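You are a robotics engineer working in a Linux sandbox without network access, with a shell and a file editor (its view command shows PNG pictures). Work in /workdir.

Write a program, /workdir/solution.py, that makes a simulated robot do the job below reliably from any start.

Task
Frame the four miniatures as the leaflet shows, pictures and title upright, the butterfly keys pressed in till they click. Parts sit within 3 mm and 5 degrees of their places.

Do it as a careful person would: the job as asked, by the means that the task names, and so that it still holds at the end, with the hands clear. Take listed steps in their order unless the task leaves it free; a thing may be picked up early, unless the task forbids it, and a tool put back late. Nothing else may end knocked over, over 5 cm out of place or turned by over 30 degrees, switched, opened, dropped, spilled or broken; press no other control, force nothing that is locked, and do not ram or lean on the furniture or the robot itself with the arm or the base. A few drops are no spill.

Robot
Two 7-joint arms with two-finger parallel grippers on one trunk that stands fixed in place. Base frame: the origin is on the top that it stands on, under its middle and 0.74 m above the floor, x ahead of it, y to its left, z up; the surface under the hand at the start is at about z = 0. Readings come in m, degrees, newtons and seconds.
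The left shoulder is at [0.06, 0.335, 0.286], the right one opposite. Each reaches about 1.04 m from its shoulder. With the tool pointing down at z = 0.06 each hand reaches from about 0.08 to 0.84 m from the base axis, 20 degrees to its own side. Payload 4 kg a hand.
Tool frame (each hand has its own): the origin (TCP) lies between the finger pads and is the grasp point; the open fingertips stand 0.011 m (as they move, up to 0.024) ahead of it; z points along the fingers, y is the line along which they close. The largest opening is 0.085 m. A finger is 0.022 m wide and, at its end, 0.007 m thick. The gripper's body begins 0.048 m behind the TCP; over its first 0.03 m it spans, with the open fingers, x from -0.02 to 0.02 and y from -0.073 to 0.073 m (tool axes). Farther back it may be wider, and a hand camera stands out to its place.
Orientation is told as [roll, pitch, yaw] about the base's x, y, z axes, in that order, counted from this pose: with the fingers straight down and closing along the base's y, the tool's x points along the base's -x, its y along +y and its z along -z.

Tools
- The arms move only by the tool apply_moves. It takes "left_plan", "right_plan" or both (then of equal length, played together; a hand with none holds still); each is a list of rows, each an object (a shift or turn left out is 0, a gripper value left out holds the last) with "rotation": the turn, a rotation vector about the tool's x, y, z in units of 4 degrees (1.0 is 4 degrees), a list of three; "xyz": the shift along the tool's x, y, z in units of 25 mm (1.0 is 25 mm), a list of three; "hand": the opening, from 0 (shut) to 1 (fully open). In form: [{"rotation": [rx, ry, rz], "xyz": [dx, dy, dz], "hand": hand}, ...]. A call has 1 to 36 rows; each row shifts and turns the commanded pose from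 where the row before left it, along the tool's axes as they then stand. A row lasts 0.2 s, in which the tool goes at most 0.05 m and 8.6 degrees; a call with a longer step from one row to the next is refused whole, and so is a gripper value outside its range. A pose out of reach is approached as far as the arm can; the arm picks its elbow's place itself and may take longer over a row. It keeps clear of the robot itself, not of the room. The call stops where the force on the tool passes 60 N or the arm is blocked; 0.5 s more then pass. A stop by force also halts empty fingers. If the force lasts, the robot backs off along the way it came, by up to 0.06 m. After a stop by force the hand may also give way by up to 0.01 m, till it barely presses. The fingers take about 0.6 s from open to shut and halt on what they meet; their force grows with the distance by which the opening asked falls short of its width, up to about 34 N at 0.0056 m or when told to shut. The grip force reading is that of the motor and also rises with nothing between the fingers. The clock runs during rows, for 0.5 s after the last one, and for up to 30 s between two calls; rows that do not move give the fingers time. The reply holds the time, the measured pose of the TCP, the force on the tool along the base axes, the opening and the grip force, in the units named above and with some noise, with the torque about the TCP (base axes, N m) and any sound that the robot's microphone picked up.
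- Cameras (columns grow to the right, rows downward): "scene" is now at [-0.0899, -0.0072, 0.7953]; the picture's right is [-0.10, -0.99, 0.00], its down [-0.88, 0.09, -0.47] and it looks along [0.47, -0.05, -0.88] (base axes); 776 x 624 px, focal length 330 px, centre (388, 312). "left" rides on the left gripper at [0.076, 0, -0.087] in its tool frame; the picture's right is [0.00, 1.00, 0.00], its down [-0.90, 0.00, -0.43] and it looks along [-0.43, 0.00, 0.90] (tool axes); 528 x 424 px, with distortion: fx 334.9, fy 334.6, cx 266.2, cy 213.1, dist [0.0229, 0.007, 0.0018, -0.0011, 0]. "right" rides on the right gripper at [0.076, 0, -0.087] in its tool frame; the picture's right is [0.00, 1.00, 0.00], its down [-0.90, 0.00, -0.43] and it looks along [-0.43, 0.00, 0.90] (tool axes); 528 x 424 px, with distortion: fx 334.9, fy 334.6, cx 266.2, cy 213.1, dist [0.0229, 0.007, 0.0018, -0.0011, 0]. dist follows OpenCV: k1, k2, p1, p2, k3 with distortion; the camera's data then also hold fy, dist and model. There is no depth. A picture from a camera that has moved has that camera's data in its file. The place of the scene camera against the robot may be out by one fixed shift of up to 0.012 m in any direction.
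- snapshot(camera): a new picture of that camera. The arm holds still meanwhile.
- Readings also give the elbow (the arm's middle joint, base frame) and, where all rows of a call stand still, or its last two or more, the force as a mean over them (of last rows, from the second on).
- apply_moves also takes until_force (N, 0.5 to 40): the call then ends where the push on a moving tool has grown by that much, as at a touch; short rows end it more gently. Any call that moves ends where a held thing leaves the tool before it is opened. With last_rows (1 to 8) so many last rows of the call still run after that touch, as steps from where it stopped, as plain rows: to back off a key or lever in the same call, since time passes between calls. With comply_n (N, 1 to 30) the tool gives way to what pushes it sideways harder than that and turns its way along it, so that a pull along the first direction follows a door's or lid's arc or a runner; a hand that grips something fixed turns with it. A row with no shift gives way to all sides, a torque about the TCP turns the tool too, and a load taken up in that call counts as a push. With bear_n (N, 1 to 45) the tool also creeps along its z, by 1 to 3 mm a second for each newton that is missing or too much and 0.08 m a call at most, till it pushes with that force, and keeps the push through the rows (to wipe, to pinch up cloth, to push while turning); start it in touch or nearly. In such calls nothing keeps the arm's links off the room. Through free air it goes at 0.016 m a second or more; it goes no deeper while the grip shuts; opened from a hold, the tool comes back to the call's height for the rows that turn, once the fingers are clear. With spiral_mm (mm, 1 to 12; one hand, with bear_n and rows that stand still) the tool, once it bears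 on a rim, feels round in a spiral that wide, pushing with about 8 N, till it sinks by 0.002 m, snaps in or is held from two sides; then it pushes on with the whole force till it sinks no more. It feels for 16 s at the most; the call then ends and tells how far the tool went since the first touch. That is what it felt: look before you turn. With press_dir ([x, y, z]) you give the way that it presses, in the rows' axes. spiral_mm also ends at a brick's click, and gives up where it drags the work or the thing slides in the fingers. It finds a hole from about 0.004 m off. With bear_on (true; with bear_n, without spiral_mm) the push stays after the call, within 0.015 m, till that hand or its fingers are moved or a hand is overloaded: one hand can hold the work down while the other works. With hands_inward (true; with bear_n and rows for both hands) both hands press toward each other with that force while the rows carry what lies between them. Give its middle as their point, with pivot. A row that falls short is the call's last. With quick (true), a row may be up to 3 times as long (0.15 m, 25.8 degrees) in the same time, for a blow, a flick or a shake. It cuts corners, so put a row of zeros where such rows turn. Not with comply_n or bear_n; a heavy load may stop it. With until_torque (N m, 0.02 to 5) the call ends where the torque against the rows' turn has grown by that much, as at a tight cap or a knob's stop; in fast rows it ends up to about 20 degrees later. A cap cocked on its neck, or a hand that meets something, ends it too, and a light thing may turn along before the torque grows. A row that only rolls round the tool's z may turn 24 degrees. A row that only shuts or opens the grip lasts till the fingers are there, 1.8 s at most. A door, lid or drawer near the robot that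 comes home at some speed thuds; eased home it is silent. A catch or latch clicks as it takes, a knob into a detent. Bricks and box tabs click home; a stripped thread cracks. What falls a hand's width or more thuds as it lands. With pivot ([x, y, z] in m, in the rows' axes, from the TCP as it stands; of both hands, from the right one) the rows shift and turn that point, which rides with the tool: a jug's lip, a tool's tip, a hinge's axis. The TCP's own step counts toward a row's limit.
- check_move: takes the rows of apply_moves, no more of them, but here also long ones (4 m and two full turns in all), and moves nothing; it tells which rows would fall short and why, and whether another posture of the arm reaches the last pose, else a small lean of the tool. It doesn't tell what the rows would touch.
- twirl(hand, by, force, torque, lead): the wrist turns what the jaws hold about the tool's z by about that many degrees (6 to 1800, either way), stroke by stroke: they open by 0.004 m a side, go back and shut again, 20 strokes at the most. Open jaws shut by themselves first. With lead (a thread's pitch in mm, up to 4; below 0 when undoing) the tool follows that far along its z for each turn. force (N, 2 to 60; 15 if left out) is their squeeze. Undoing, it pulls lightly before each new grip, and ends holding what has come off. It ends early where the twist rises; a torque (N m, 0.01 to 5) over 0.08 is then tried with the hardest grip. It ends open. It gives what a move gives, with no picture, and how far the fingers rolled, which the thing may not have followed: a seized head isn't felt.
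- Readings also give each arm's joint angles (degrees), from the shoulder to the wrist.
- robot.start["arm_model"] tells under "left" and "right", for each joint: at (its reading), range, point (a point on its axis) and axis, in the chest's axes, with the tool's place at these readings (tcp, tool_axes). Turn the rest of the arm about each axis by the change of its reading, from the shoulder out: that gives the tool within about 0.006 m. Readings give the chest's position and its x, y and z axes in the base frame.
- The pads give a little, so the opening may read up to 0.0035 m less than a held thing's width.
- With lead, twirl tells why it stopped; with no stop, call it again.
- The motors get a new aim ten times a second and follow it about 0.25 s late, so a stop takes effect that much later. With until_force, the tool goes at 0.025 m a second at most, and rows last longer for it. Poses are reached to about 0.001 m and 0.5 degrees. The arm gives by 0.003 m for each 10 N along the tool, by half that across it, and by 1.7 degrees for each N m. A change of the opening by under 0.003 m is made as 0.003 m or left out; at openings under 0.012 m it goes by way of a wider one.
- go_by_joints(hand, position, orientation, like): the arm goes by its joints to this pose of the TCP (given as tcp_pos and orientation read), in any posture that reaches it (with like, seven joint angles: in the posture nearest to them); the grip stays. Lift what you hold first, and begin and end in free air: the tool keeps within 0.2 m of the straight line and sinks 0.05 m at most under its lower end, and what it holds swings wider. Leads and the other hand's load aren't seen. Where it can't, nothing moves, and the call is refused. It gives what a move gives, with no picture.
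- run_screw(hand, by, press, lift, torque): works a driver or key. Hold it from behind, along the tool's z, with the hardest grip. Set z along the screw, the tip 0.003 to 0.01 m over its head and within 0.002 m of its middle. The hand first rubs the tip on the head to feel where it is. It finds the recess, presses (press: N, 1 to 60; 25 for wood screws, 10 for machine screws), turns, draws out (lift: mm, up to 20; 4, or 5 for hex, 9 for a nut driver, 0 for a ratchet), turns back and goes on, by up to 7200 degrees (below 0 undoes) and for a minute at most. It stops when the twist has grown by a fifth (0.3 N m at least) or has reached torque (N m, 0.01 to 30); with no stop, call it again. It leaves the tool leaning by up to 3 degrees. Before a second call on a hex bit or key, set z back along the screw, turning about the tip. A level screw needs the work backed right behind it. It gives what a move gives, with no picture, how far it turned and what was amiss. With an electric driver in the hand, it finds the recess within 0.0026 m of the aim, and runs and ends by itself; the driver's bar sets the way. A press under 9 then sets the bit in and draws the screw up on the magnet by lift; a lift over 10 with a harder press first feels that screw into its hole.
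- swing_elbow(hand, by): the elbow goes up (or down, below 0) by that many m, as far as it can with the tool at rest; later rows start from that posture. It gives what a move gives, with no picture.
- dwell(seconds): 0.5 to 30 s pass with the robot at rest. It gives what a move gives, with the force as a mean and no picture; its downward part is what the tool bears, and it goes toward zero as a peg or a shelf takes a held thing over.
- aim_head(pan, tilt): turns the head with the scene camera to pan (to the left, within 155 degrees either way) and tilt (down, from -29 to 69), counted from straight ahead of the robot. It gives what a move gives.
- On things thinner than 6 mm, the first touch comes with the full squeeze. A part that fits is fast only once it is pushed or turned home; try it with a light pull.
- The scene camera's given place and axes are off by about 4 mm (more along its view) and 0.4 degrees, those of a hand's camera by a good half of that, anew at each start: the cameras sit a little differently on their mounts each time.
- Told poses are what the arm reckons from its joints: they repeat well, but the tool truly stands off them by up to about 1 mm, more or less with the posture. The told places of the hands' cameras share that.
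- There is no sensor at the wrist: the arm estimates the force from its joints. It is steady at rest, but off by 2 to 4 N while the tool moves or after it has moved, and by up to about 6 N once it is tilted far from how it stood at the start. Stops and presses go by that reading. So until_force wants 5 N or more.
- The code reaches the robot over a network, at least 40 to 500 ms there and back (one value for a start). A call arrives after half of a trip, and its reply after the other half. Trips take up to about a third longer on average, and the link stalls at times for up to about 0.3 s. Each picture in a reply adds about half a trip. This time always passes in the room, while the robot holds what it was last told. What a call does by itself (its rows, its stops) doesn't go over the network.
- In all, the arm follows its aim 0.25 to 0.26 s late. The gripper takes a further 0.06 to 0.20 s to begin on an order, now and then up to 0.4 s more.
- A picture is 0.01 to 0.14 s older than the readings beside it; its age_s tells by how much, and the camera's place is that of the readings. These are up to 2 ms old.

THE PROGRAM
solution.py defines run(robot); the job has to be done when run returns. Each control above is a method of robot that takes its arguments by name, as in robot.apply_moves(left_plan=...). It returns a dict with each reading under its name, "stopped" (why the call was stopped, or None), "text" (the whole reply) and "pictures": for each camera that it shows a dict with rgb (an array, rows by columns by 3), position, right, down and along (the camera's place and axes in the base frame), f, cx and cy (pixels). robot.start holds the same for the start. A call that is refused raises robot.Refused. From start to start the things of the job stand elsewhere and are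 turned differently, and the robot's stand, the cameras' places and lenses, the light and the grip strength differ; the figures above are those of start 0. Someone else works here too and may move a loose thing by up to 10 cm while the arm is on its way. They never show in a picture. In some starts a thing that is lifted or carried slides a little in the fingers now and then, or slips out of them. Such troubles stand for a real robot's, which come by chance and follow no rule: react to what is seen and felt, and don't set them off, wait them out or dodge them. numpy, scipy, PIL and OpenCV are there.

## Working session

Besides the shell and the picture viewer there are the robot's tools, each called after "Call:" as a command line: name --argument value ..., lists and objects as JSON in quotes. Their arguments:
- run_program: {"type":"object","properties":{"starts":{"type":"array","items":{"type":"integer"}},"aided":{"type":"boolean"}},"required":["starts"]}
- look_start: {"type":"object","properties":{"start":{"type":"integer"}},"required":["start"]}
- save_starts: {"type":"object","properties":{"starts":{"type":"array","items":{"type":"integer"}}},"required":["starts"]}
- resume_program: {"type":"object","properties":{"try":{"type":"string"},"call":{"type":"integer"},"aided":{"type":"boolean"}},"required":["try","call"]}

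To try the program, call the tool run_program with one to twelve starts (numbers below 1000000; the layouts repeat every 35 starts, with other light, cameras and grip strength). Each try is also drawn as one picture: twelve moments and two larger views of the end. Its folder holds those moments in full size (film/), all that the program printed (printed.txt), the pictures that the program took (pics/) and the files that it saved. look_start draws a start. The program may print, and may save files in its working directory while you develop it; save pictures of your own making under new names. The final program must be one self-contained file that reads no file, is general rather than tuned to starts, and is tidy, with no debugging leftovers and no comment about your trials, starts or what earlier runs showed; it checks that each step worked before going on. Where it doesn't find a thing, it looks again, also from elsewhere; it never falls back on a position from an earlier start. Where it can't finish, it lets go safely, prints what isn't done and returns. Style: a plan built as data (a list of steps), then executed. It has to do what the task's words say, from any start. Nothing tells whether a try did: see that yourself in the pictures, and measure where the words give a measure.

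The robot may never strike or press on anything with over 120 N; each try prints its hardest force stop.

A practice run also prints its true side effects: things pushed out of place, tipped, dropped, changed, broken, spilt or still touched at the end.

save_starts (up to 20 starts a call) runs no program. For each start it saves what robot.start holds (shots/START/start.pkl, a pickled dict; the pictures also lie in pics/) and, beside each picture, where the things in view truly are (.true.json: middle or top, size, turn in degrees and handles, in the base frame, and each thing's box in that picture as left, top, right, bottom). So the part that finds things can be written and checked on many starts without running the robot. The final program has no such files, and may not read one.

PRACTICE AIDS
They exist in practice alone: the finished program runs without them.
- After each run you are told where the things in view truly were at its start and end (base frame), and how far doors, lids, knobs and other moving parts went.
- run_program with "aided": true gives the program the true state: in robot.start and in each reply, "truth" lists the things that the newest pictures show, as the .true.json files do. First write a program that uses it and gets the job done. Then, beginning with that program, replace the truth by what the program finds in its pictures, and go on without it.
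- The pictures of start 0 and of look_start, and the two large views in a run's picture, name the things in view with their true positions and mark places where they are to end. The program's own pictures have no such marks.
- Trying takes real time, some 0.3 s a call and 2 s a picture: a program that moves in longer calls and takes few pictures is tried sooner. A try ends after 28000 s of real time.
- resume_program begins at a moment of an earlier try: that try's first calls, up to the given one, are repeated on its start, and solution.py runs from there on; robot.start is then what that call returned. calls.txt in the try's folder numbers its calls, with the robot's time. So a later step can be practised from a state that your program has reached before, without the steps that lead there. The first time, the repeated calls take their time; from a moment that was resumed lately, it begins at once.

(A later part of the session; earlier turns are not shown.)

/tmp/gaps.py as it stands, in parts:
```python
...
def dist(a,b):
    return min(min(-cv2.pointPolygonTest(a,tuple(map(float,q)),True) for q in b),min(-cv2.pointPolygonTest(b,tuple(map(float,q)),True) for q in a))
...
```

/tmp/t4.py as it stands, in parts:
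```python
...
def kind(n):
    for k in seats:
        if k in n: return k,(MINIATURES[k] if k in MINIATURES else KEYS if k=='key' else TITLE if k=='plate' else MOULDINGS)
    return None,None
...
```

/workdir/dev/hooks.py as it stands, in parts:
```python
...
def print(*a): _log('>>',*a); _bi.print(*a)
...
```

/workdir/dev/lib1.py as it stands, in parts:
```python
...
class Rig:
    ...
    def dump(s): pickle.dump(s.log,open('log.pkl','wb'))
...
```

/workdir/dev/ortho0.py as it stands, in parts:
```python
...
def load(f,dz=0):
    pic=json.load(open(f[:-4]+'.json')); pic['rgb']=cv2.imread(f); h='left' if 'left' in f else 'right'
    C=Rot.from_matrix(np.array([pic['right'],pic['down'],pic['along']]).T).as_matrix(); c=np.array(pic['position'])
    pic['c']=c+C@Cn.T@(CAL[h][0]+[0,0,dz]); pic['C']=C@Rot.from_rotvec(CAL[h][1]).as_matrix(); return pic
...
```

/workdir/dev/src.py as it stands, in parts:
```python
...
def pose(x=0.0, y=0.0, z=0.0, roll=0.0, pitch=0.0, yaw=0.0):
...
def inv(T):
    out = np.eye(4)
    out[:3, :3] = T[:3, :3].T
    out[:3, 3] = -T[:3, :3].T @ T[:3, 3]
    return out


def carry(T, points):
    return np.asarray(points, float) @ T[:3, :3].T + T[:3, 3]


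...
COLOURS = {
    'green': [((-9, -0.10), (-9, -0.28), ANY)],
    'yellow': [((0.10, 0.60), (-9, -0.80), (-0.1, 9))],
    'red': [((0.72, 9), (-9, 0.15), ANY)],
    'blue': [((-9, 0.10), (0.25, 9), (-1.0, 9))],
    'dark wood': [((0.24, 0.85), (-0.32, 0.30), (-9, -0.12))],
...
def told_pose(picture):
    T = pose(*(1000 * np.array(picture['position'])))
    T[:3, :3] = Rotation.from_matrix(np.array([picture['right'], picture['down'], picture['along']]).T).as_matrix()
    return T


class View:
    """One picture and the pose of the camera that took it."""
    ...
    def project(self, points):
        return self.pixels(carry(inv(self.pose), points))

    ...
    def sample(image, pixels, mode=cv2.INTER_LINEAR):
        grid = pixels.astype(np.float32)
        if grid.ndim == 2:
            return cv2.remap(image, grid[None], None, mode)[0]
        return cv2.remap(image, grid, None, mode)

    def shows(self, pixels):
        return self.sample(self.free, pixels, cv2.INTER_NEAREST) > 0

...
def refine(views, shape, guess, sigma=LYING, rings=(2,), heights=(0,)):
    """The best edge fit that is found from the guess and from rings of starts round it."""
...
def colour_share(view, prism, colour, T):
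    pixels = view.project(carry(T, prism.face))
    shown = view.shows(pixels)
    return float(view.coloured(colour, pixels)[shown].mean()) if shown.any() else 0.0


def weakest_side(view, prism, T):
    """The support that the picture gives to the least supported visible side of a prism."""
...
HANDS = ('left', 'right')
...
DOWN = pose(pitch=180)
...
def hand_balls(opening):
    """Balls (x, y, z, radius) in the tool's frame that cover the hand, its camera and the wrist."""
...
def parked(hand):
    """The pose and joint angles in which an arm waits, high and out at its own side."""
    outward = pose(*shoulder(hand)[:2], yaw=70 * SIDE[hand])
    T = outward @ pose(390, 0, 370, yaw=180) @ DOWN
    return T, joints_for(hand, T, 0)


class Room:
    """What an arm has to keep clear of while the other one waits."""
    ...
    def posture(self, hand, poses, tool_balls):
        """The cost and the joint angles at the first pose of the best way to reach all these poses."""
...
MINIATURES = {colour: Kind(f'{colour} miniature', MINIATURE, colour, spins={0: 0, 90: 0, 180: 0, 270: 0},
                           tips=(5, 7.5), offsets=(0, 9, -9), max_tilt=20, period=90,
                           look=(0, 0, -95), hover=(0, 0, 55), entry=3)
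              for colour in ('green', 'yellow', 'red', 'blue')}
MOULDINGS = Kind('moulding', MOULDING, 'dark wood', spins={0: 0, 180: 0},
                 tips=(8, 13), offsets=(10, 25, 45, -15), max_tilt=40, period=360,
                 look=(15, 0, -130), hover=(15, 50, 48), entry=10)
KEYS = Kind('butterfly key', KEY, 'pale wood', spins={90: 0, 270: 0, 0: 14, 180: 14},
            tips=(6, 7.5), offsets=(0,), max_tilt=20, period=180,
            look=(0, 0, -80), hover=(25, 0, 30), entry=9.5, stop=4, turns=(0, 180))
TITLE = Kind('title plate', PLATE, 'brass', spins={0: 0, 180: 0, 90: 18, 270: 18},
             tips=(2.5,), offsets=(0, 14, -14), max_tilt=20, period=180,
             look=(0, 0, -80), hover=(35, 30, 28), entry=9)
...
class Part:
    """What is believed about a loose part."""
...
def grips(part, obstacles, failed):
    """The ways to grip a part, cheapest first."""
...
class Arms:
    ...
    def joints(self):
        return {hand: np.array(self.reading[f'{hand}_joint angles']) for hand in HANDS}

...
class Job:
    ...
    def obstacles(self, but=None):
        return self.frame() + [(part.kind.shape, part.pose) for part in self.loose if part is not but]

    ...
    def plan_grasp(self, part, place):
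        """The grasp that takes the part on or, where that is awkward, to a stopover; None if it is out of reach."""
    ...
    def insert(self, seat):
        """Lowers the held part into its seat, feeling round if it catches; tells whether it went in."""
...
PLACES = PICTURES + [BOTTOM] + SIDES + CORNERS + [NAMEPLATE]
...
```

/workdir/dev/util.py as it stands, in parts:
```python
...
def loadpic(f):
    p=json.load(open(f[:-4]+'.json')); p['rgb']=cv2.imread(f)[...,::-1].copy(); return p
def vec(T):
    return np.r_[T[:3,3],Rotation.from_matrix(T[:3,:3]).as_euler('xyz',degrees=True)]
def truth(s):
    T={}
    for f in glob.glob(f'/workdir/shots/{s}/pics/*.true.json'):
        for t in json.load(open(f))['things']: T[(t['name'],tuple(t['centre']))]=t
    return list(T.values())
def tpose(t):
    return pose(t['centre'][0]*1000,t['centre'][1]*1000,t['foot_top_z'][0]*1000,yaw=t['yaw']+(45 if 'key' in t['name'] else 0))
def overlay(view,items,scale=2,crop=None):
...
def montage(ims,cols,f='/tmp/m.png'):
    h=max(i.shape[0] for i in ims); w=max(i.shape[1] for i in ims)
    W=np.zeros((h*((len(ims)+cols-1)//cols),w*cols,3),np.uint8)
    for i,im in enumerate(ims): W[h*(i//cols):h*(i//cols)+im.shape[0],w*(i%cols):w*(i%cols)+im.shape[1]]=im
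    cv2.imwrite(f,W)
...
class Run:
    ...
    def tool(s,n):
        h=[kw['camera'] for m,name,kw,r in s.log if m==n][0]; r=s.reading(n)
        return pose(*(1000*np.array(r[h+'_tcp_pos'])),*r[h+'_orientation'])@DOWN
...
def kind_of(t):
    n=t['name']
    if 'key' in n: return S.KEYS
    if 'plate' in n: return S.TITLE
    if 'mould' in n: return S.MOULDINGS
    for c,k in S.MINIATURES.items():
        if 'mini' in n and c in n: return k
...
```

```bash
cd /workdir && cat > /tmp/p1.py <<'E'
import sys; sys.path.insert(0,'/workdir/dev')
from util import *
def job_for(B,L,loose,filled):
    job=Job.__new__(Job)
    job.arms=type('A',(),dict(room=Room(B,L),joints={h:parked(h)[1] for h in HANDS},hand=None))()
    job.filled=PLACES[:filled]; job.failed=[]; job.struck_off=[]; job.loose=loose
    return job
def leaf(x,y,yaw): return pose(x,y,yaw=yaw)@pose(0,-84)
for name,B,L,part,pi in (('20',pose(345,-270,15,yaw=-90),leaf(648,-314,-89),Part(KEYS,pose(167,-402,yaw=-2)),11),
                      ('26',pose(345,-70,15,yaw=-90),leaf(653,-133,-91),Part(MINIATURES['yellow'],pose(132,-134,yaw=-34)),1),
                      ('31',pose(345,-70,15,yaw=-90),leaf(622,-188,-76),Part(MINIATURES['blue'],pose(543,67,yaw=164)),3)):
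    job=job_for(B,L,[part],pi); g=job.plan_grasp(part,PLACES[pi])
    print(name,g and (g.hand,round(g.cost,1),vec(part.pose@g.tool@DOWN).round(),g.joints.round(),g.stopover is not None))
    room=job.arms.room
    for o in grips(part,job.obstacles(part),[])[:40]:
        for h in HANDS:
            grip=part.pose@o.tool; 
            c,q=room.posture(h,[grip],hand_balls(o.opening)); c2,q2=room.posture(h,[grip@pose(*part.kind.look),grip],hand_balls(o.opening))
            if q is not None and name!='31': print('   ',h,round(o.cost,1),vec(grip@DOWN).round(),round(c,1),q.round(),round(c2,1))
E
python3 /tmp/p1.py; cat /tmp/route.py | head -30; python3 - <<'E'
import pickle
st=pickle.load(open('/workdir/shots/21/start.pkl','rb'))
for j in st['arm_model']['left']['joints'] if 'joints' in st['arm_model']['left'] else [st['arm_model']['left']]: print(j)
E
```

```text
20 None
26 ('left', np.float64(7.2), array([ 132., -134.,   25.,    0.,   -0.,  146.]), array([ 60.,  37., -33.,  98.,  24.,  52., -69.]), False)
    left 0.0 [ 132. -134.   25.    0.   -0.  -34.] 0.8 [ 63.  47. -28. 102.  32.  40. 105.] 1.5
    left 0.0 [ 132. -134.   25.    0.   -0.   56.] 0.8 [ 63.  47. -28. 102.  32.  40.  15.] 1.5
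    left 0.0 [ 132. -134.   25.    0.   -0.  146.] 0.8 [ 63.  47. -28. 102.  32.  40. -75.] 1.5
    left 0.0 [ 132. -134.   25.    0.    0. -124.] 1.3 [  81.   43.   -0.  102.   -0.   35. -137.] 2.0
    left 2.0 [ 125. -129.   25.    0.   -0.  -34.] 0.8 [ 64.  46. -28. 103.  33.  39. 104.] 1.5
    left 2.0 [ 135. -136.   26.    0.   10.  -34.] 0.8 [ 61.  50. -26.  93.  17.  49. 122.] 1.5
    left 2.0 [ 127. -141.   25.    0.   -0.   56.] 0.8 [ 64.  47. -28. 100.  31.  41.  15.] 1.5
    left 2.0 [ 134. -131.   26.    0.   10.   56.] 0.8 [ 56.  44. -29. 110.  30.  26.  20.] 1.5
    right 2.0 [ 134. -131.   26.    0.   10.   56.] 2.2 [ 41.  37. -34. 140.  44.  25. 121.] 3.5
    left 2.0 [ 139. -139.   25.    0.   -0.  146.] 0.8 [ 63.  47. -28. 100.  32.  41. -73.] 1.5
    left 2.0 [ 129. -132.   26.    0.   10.  146.] 0.8 [ 67.  44. -29. 109.  53.  36. -99.] 1.5
    left 2.0 [ 137. -127.   25.    0.    0. -124.] 1.3 [  80.   43.   -0.  103.   -0.   34. -136.] 2.0
    left 2.0 [ 130. -137.   26.    0.   10. -124.] 1.7 [  86.   47.    0.   92.    8.   48. -147.] 2.8
    left 4.0 [ 139. -139.   25.    0.   -0.  -34.] 0.8 [ 63.  47. -28. 100.  32.  41. 107.] 1.5
    left 4.0 [ 127. -131.   26.    0.   10.  -34.] 0.8 [ 61.  49. -27.  94.  17.  48. 121.] 1.5
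    left 4.0 [ 138. -138.   27.    0.   20.  -34.] 0.8 [ 59.  55. -25.  83.   8.  60. 133.] 1.5
    left 4.0 [ 137. -127.   25.    0.   -0.   56.] 0.8 [ 62.  46. -28. 103.  33.  39.  15.] 1.5
    left 4.0 [ 129. -139.   26.    0.   10.   56.] 0.8 [ 58.  45. -29. 109.  30.  26.  20.] 1.5
    left 4.0 [ 136. -128.   27.   -0.   20.   56.] 1.3 [ 70.  40.  -0. 117. -57.  19. 107.] 2.0
    right 4.0 [ 136. -128.   27.   -0.   20.   56.] 1.1 [ 42.  41. -32. 131.  26.  36. 141.] 2.5
    left 4.0 [ 125. -129.   25.    0.   -0.  146.] 0.8 [ 64.  46. -28. 103.  33.  39. -76.] 1.5
    left 4.0 [ 137. -137.   26.    0.   10.  146.] 0.8 [ 67.  45. -29. 108.  52.  36. -97.] 1.5
    left 4.0 [ 126. -130.   27.    0.   20.  146.] 0.8 [  73.   44.  -29.  115.   74.   39. -125.] inf
    left 4.0 [ 127. -141.   25.    0.    0. -124.] 1.3 [  82.   44.   -0.  100.   -0.   36. -138.] 2.0
    left 4.0 [ 135. -129.   26.    0.   10. -124.] 1.7 [  85.   47.    0.   94.    9.   47. -147.] 2.8
    left 5.0 [ 129. -132.   26.    0.  -10.  -34.] 0.8 [ 67.  44. -29. 109.  53.  36.  81.] 1.5
    left 5.0 [ 130. -137.   26.    0.  -10.   56.] 0.8 [ 70.  50. -26.  92.  32.  54.  13.] 1.5
    left 5.0 [ 135. -136.   26.    0.  -10.  146.] 0.8 [ 61.  50. -26.  93.  17.  49. -58.] 1.5
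    left 5.0 [ 134. -131.   26.    0.  -10. -124.] 1.3 [  76.   41.   -0.  110.  -19.   24. -115.] 2.0
    right 5.0 [ 134. -131.   26.    0.  -10. -124.] 2.2 [ 41.  37. -34. 140.  44.  25. -59.] 3.3
    left 6.0 [ 142. -141.   26.    0.   10.  -34.] 0.8 [ 60.  50. -26.  91.  17.  50. 123.] 1.5
    left 6.0 [ 130. -133.   27.    0.   20.  -34.] 0.8 [ 59.  54. -25.  85.   8.  59. 132.] 1.5
    left 6.0 [ 139. -124.   26.    0.   10.   56.] 0.8 [ 55.  44. -29. 111.  30.  25.  21.] 1.5
    right 6.0 [ 139. -124.   26.    0.   10.   56.] 2.0 [ 41.  37. -34. 139.  42.  26. 123.] 3.2
    left 6.0 [ 131. -136.   27.   -0.   20.   56.] 1.3 [ 71.  41.   0. 116. -55.  19. 105.] 2.0
    right 6.0 [ 131. -136.   27.   -0.   20.   56.] 1.2 [ 42.  40. -32. 132.  26.  35. 140.] 2.6
    left 6.0 [ 122. -127.   26.    0.   10.  146.] 0.8 [  68.   44.  -29.  110.   53.   36. -101.] 1.5
    left 6.0 [ 134. -135.   27.    0.   20.  146.] 0.8 [  72.   44.  -29.  115.   74.   38. -123.] 3.7
    left 6.0 [ 125. -144.   26.    0.   10. -124.] 1.7 [  86.   48.   -0.   91.    8.   49. -148.] 2.9
    left 7.0 [ 122. -127.   26.    0.  -10.  -34.] 1.0 [ 68.  44. -29. 110.  53.  36.  79.] 1.8
    left 7.0 [ 125. -144.   26.    0.  -10.   56.] 0.8 [ 71.  51. -26.  91.  32.  55.  13.] 2.5
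    left 7.0 [ 142. -141.   26.    0.  -10.  146.] 0.8 [ 60.  50. -26.  91.  17.  50. -57.] 1.5
    left 7.0 [ 139. -124.   26.    0.  -10. -124.] 1.3 [  75.   40.   -0.  111.  -19.   23. -114.] 2.0
    right 7.0 [ 139. -124.   26.    0.  -10. -124.] 2.0 [ 41.  37. -34. 139.  42.  26. -57.] 3.0
31 ('right', np.float64(9.9), array([ 545.,   76.,   25.,    0.,   -0., -106.]), array([ 30.,  55., -24.,  57.,  21.,  72.,  23.]), False)
import sys; sys.path.insert(0,'/workdir/dev')
from util import *
import re
for d in sorted(glob.glob('/workdir/runs/019_*')+glob.glob('/workdir/runs/020_*')):
    t=open(d+'/log.txt').read()
    print(os.path.basename(d),'refused',t.count('REFUSED'),'spirals',t.count('spiral_mm'),'bear45',t.count("'bear_n': 45"),'38',t.count("'until_force': 38"),'laydowns',t.count("'until_force': 6}"),'snaps',t.count('snap\''))
{'at': [0.36, 10.32, -21.42, 98.05, 3.94, 72.39, 157.35], 'range': [[-175.0, 175.0], [-126.0, 126.0], [-175.0, 175.0], [2.0, 145.0], [-175.0, 175.0], [-117.0, 117.0], [-175.0, 175.0]], 'point': [[0.06, 0.33, -0.1283], [0.06, 0.3354, 0.0], [0.0978, 0.3415, 0.207], [0.1331, 0.3354, 0.4144], [0.3141, 0.2529, 0.3517], [0.4072, 0.2139, 0.3196], [0.4071, 0.2137, 0.1522]], 'axis': [[0.0, 0.0, -1.0], [0.0063, 1.0, 0.0], [0.1791, -0.0011, 0.9838], [0.3651, 0.9287, -0.0654], [0.8795, -0.3671, -0.3028], [0.3852, 0.9228, 0.0001], [-0.0003, 0.0002, -1.0]], 'slides': [False, False, False, False, False, False, False], 'tcp': [0.407, 0.2138, 0.0101], 'tool_axes': [[-1.0, 0.0001, 0.0003], [0.0001, 1.0, 0.0002], [-0.0003, 0.0002, -1.0]]}
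```

```bash
cd /workdir && python3 - <<'E'
import sys; sys.path.insert(0,'dev')
from util import *
ims=[]
for s in (20,26,31):
    f=sorted(glob.glob(f'runs/023_start{s}/pics/*scene.png')); print(s,[os.path.basename(x) for x in f][:6])
    ims.append(cv2.imread(f[2] if s!=31 else f[-1])[100:560,60:720])
ims.append(cv2.imread(sorted(glob.glob('runs/023_start31/pics/*left.png'))[-1]))
montage(ims,2)
E
```

```text
20 ['000_scene.png', '001_scene.png', '027_scene.png', '1064_scene.png', '1193_scene.png', '1322_scene.png']
26 ['000_scene.png', '001_scene.png', '026_scene.png', '057_scene.png', '219_scene.png', '255_scene.png']
31 ['000_scene.png', '001_scene.png', '026_scene.png']
```

View /tmp/m.png

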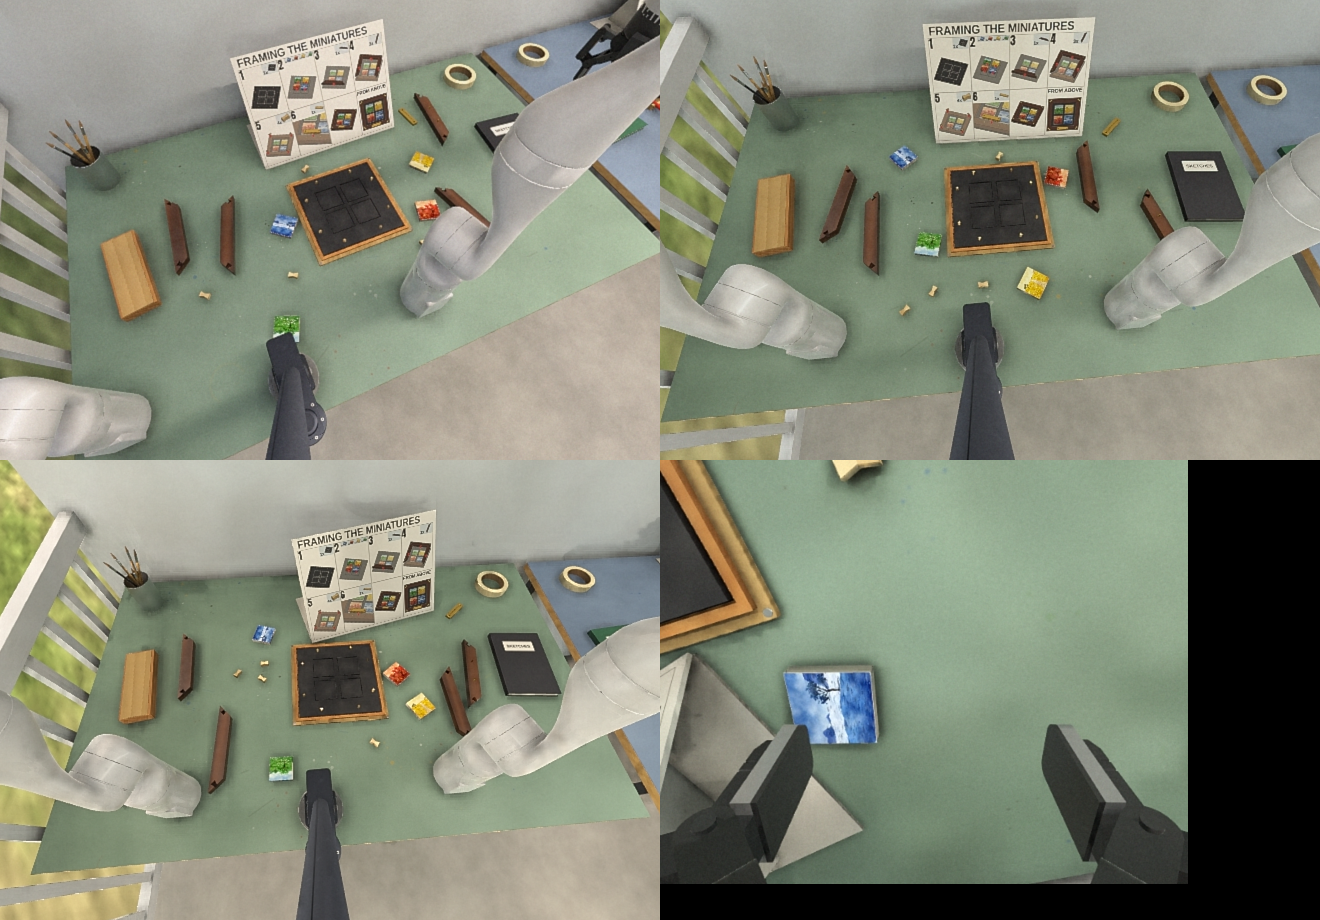

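```bash
cd /workdir && cat > /tmp/y.py <<'E'
import sys; sys.path.insert(0,'/workdir/dev')
from util import *
fs=sorted(glob.glob('/workdir/runs/023_start26/pics/*.png'),key=lambda f:int(os.path.basename(f).split('_')[0]))
k=MINIATURES['yellow']; ims=[]
for f in fs:
    n=int(os.path.basename(f).split('_')[0])
    if n<20 or n>270: continue
    p=loadpic(f); v=View(p,told_pose(p))
    for T0 in (pose(132,-134,yaw=-34),pose(381,-106,15,yaw=-90)):
        px=v.project(carry(T0,k.shape.corners))
        if not v.shows(px).all() or carry(inv(v.pose),T0[:3,3])[2]<0: continue
        if T0[2,3]>0 and n<240: continue
        s=refine([v],k.shape,T0,rings=(3,6,9))
        t=v.sample(v.tones,v.project(carry(s.pose,k.shape.face)))
        print(os.path.basename(f),vec(s.pose)[[0,1,5]].round(),'sup %.2f yellow %.2f black %.2f weak %.2f'%(s.support,colour_share(v,k.shape,'yellow',s.pose),colour_share(v,k.shape,'black',s.pose),weakest_side(v,k.shape,s.pose)),np.percentile(t,(20,50,80),axis=0).T.round(2).tolist() if len(ims)<3 else '')
        if len(ims)<8: ims.append(overlay(v,[],2,(px.mean(0),90)))
montage(ims,4)
E
python3 /tmp/y.py | cut -c1-330
```

```text
026_scene.png [ 141. -129.  -33.] sup 0.99 yellow 0.43 black 0.00 weak 0.98 [[0.17, 0.26, 0.3], [-1.34, -0.65, -0.15], [0.23, 0.3, 0.46]]
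053_left.png [ 132. -132.  -34.] sup 0.88 yellow 0.30 black 0.00 weak 0.90 [[0.08, 0.09, 0.12], [-1.67, -0.84, -0.01], [0.1, 0.14, 0.15]]
057_scene.png [ 141. -129.  -33.] sup 0.99 yellow 0.43 black 0.00 weak 0.98 [[0.17, 0.26, 0.3], [-1.33, -0.65, -0.15], [0.23, 0.3, 0.45]]
059_right.png [ 133. -139.  -34.] sup 0.92 yellow 0.33 black 0.00 weak 0.88 
066_left.png [ 132. -132.  -34.] sup 0.83 yellow 0.27 black 0.00 weak 0.56 
068_left.png [ 133. -132.  -34.] sup 0.87 yellow 0.36 black 0.00 weak 0.64 
070_left.png [ 133. -132.  -34.] sup 0.86 yellow 0.30 black 0.00 weak 0.74 
073_left.png [ 133. -132.  -34.] sup 0.87 yellow 0.22 black 0.00 weak 0.73 
075_left.png [ 132. -132.  -34.] sup 0.91 yellow 0.43 black 0.00 weak 0.77 
077_left.png [ 132. -132.  -34.] sup 0.94 yellow 0.53 black 0.00 weak 0.92 
082_left.png [ 132. -132.  -33.] sup 0.68 yellow 0.37 black 0.09 weak 0.49 
089_left.png [ 133. -133.  -33.] sup 0.36 yellow 0.01 black 0.82 weak 0.09 
219_scene.png [ 141. -129.  -33.] sup 0.98 yellow 0.43 black 0.00 weak 0.98 
221_right.png [ 133. -139.  -33.] sup 0.91 yellow 0.34 black 0.00 weak 0.85 
227_left.png [ 132. -132.  -34.] sup 0.86 yellow 0.36 black 0.00 weak 0.62 
229_left.png [ 133. -132.  -34.] sup 0.89 yellow 0.43 black 0.00 weak 0.66 
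231_left.png [ 133. -132.  -34.] sup 0.85 yellow 0.48 black 0.00 weak 0.83 
233_left.png [ 134. -132.  -34.] sup 0.87 yellow 0.53 black 0.00 weak 0.86 
245_left.png [ 382. -106.  -90.] sup 0.76 yellow 0.29 black 0.00 weak 0.69 
247_left.png [ 382. -106.  -90.] sup 0.75 yellow 0.19 black 0.00 weak 0.49 
250_left.png [ 383. -105.  -90.] sup 0.80 yellow 0.20 black 0.00 weak 0.41 
255_scene.png [ 143. -140.  -38.] sup 0.02 yellow 0.00 black 0.00 weak 0.00 
255_scene.png [ 387. -100.  -90.] sup 0.95 yellow 0.42 black 0.00 weak 0.95 
257_right.png [ 132. -134.  -34.] sup 0.00 yellow 0.00 black 0.00 weak 0.00 
257_right.png [375. -95. -88.] sup 0.16 yellow 0.00 black 1.00 weak 0.08 
265_left.png [ 382. -104.  -90.] sup 0.83 yellow 0.26 black 0.00 weak 0.50 
267_left.png [ 381. -104.  -90.] sup 0.90 yellow 0.44 black 0.00 weak 0.68 
269_left.png [ 381. -104.  -90.] sup 0.80 yellow 0.23 black 0.00 weak 0.76 
```

View /tmp/m.png

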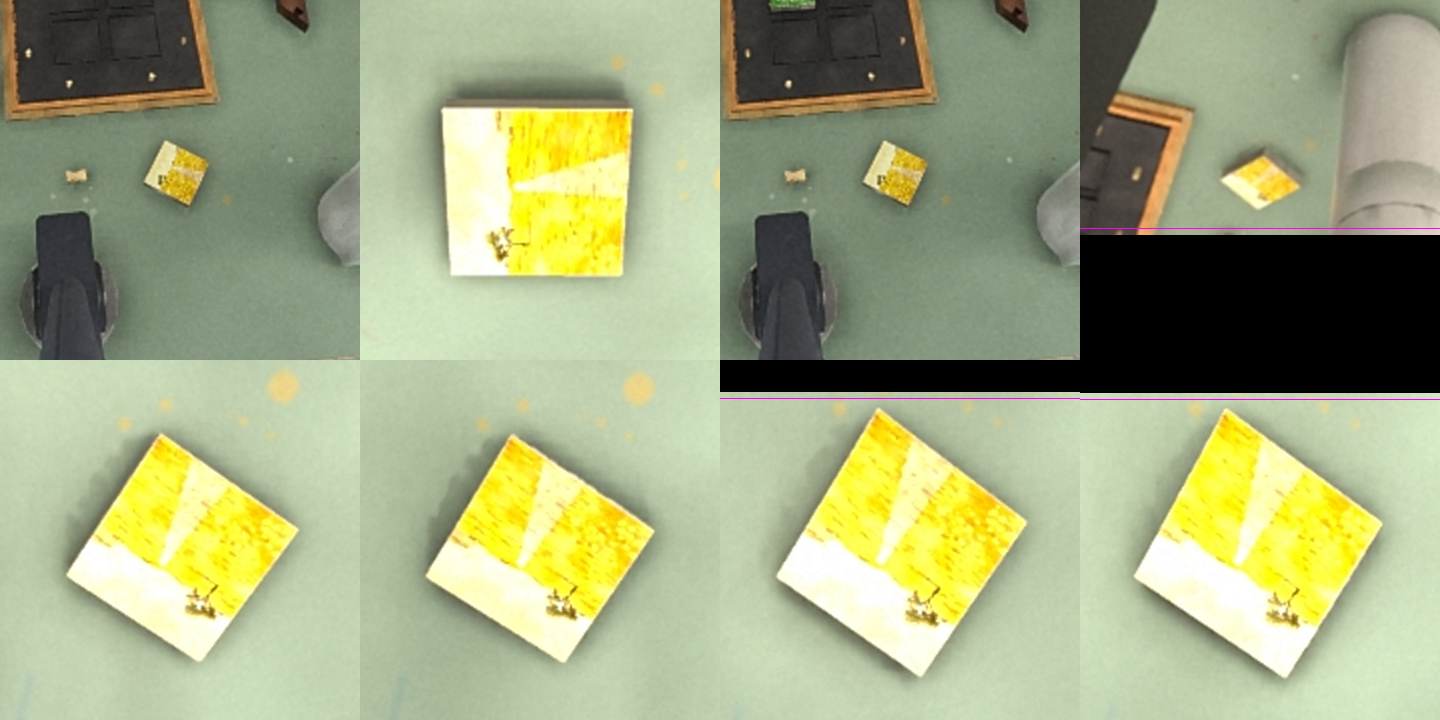

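```bash
cd /workdir && cat > /tmp/col.py <<'E'
import sys; sys.path.insert(0,'/workdir/dev')
from util import *
from multiprocessing import Pool
def one(d):
    s=int(d.split('start')[1]); things=[t for t in truth(s%35) if kind_of(t)]
    out=[]
    for f in sorted(glob.glob(d+'/pics/*t.png'),key=lambda f:int(os.path.basename(f).split('_')[0]))[2:110:2]:
        p=loadpic(f); v=View(p,told_pose(p))
        for t in things:
            k=kind_of(t); T=tpose(t); c=carry(inv(v.pose),T[:3,3])
            if not 60<c[2]<330 or not v.shows(v.project(carry(T,k.shape.corners))).all(): continue
            fit=refine([v],k.shape,T,rings=(3,6))
            if fit.support<0.75 or math.dist(fit.pose[:2,3],T[:2,3])>9: continue
            px=v.project(carry(fit.pose,k.shape.face[::3]))
            out.append((s,os.path.basename(f),k.name,v.sample(v.tones,px).astype(np.float16)))
    return out
if __name__=='__main__':
    ds=[d for p in('019','020','021','023') for d in glob.glob(f'/workdir/runs/{p}_*')]
    with Pool(2) as P: rows=[r for o in P.map(one,ds,1) for r in o]
    pickle.dump(rows,open('/tmp/col.pkl','wb')); print(len(rows))
E
OMP_NUM_THREADS=1 timeout 560 python3 /tmp/col.py
cat > /tmp/col2.py <<'E'
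import sys; sys.path.insert(0,'/workdir/dev')
from util import *
rows=pickle.load(open('/tmp/col.pkl','rb'))
def share(t,c):
    t=t.astype(np.float32)
    return np.clip(np.max([np.minimum(t-lo,hi-t).min(-1) for lo,hi in np.swapaxes(COLOURS[c],1,2)],axis=0)/0.08+0.5,0,1).mean()
K={k.name:k.colour for k in [*MINIATURES.values(),KEYS,TITLE,MOULDINGS]}
for n,c in K.items():
    R=[r for r in rows if r[2]==n]; v=np.array([share(r[3],c) for r in R])
    print(n,len(R),np.percentile(v,(0,1,5,50)).round(2),[(R[i][0],R[i][1][:3]) for i in np.argsort(v)[:4]],{o:round(max(share(r[3],o) for r in R),2) for o in MINIATURES if o!=c} if 'mini' in n else '')
E
python3 /tmp/col2.py
```

```text
1109
green miniature 61 [0.61 0.62 0.64 0.66] [(72, '031'), (110, '032'), (80, '243'), (80, '081')] {'yellow': np.float64(0.0), 'red': np.float64(0.0), 'blue': np.float64(0.05)}
yellow miniature 35 [0.23 0.25 0.34 0.53] [(26, '073'), (26, '053'), (26, '068'), (26, '229')] {'green': np.float64(0.0), 'red': np.float64(0.0), 'blue': np.float64(0.0)}
red miniature 58 [0.63 0.63 0.65 0.7 ] [(80, '302'), (80, '132'), (114, '020'), (70, '009')] {'green': np.float64(0.0), 'yellow': np.float64(0.0), 'blue': np.float64(0.0)}
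blue miniature 73 [0.69 0.72 0.77 0.84] [(88, '030'), (116, '105'), (78, '095'), (107, '118')] {'green': np.float64(0.0), 'yellow': np.float64(0.0), 'red': np.float64(0.0)}
butterfly key 688 [0.   0.46 1.   1.  ] [(26, '276'), (26, '308'), (26, '250'), (75, '236')] 
title plate 88 [0.84 0.84 0.9  0.97] [(30, '060'), (82, '164'), (26, '178'), (77, '057')] 
moulding 106 [0.6  0.71 0.87 1.  ] [(85, '123'), (70, '109'), (74, '193'), (107, '141')] 
```

```bash
cd /workdir && cat >> /tmp/col2.py <<'E'
R=[r for r in rows if 'key' in r[2]]; v=np.array([share(r[3],'pale wood') for r in R])
for i in np.argsort(v)[:14]: print(R[i][0],R[i][1],v[i].round(2),np.median(R[i][3].astype(float),0).round(2))
for name in ('yellow miniature','title plate'):
  for r in [r for r in rows if r[2]==name and r[0]==26][:3]: print(name,np.percentile(r[3].astype(float),(10,30,50,70,90),axis=0).T.round(2).tolist())
COLOURS['yellow']=[((0.10, 0.60), (-9, -0.80), (-0.1, 9)),((0.0,0.2),(-9,-0.5),(0.03,9))]
for n in K:
    R=[r for r in rows if r[2]==n]; v=np.array([share(r[3],'yellow') for r in R]); print(n,np.percentile(v,(0,5,50,100)).round(2))
R=[r for r in rows if 'key' in r[2]]; v=np.array([share(r[3],'pale wood') for r in R]); ims=[]
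for i in np.argsort(v)[:4]:
    ims.append(cv2.imread(glob.glob(f'/workdir/runs/0[12]*_start{R[i][0]}/pics/{R[i][1]}')[-1]))
montage(ims,2)
E
python3 /tmp/col2.py | tail -29
```

```text
blue miniature 73 [0.69 0.72 0.77 0.84] [(88, '030'), (116, '105'), (78, '095'), (107, '118')] {'green': np.float64(0.0), 'yellow': np.float64(0.0), 'red': np.float64(0.0)}
butterfly key 688 [0.   0.46 1.   1.  ] [(26, '276'), (26, '308'), (26, '250'), (75, '236')] 
title plate 88 [0.84 0.84 0.9  0.97] [(30, '060'), (82, '164'), (26, '178'), (77, '057')] 
moulding 106 [0.6  0.71 0.87 1.  ] [(85, '123'), (70, '109'), (74, '193'), (107, '141')] 
26 276_left.png 0.0 [0.08 0.01 0.09]
26 308_left.png 0.02 [ 0.08 -0.05  0.11]
26 250_left.png 0.07 [ 0.09 -0.08  0.12]
75 236_right.png 0.26 [ 0.33 -0.26 -0.18]
22 268_right.png 0.28 [ 0.29 -0.2  -0.28]
26 073_left.png 0.35 [ 0.09 -0.16  0.14]
26 073_left.png 0.44 [ 0.08 -0.02  0.15]
26 053_left.png 0.46 [0.09 0.04 0.15]
71 227_left.png 0.48 [ 0.29 -0.17 -0.18]
72 276_right.png 0.53 [ 0.31 -0.25 -0.16]
26 068_left.png 0.67 [ 0.1  -0.15  0.17]
26 091_left.png 0.7 [0.09 0.03 0.17]
26 091_left.png 0.7 [ 0.09 -0.06  0.17]
26 245_left.png 0.71 [ 0.09 -0.06  0.22]
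yellow miniature [[0.08, 0.08, 0.09, 0.1, 0.15], [-2.19, -1.34, -0.91, -0.11, 0.09], [0.06, 0.13, 0.15, 0.15, 0.15]]
yellow miniature [[0.09, 0.09, 0.09, 0.11, 0.16], [-2.13, -1.43, -0.92, -0.13, 0.03], [0.08, 0.15, 0.18, 0.19, 0.19]]
yellow miniature [[0.08, 0.08, 0.09, 0.09, 0.11], [-1.87, -1.18, -0.81, -0.02, 0.16], [0.1, 0.14, 0.14, 0.15, 0.15]]
title plate [[0.08, 0.1, 0.14, 0.19, 0.23], [-0.47, -0.4, -0.33, -0.23, -0.09], [0.11, 0.3, 0.36, 0.42, 0.44]]
green miniature [0. 0. 0. 0.]
yellow miniature [0.51 0.52 0.55 0.56]
red miniature [0. 0. 0. 0.]
blue miniature [0. 0. 0. 0.]
butterfly key [0. 0. 0. 0.]
title plate [0.  0.  0.  0.1]
moulding [0. 0. 0. 0.]
```

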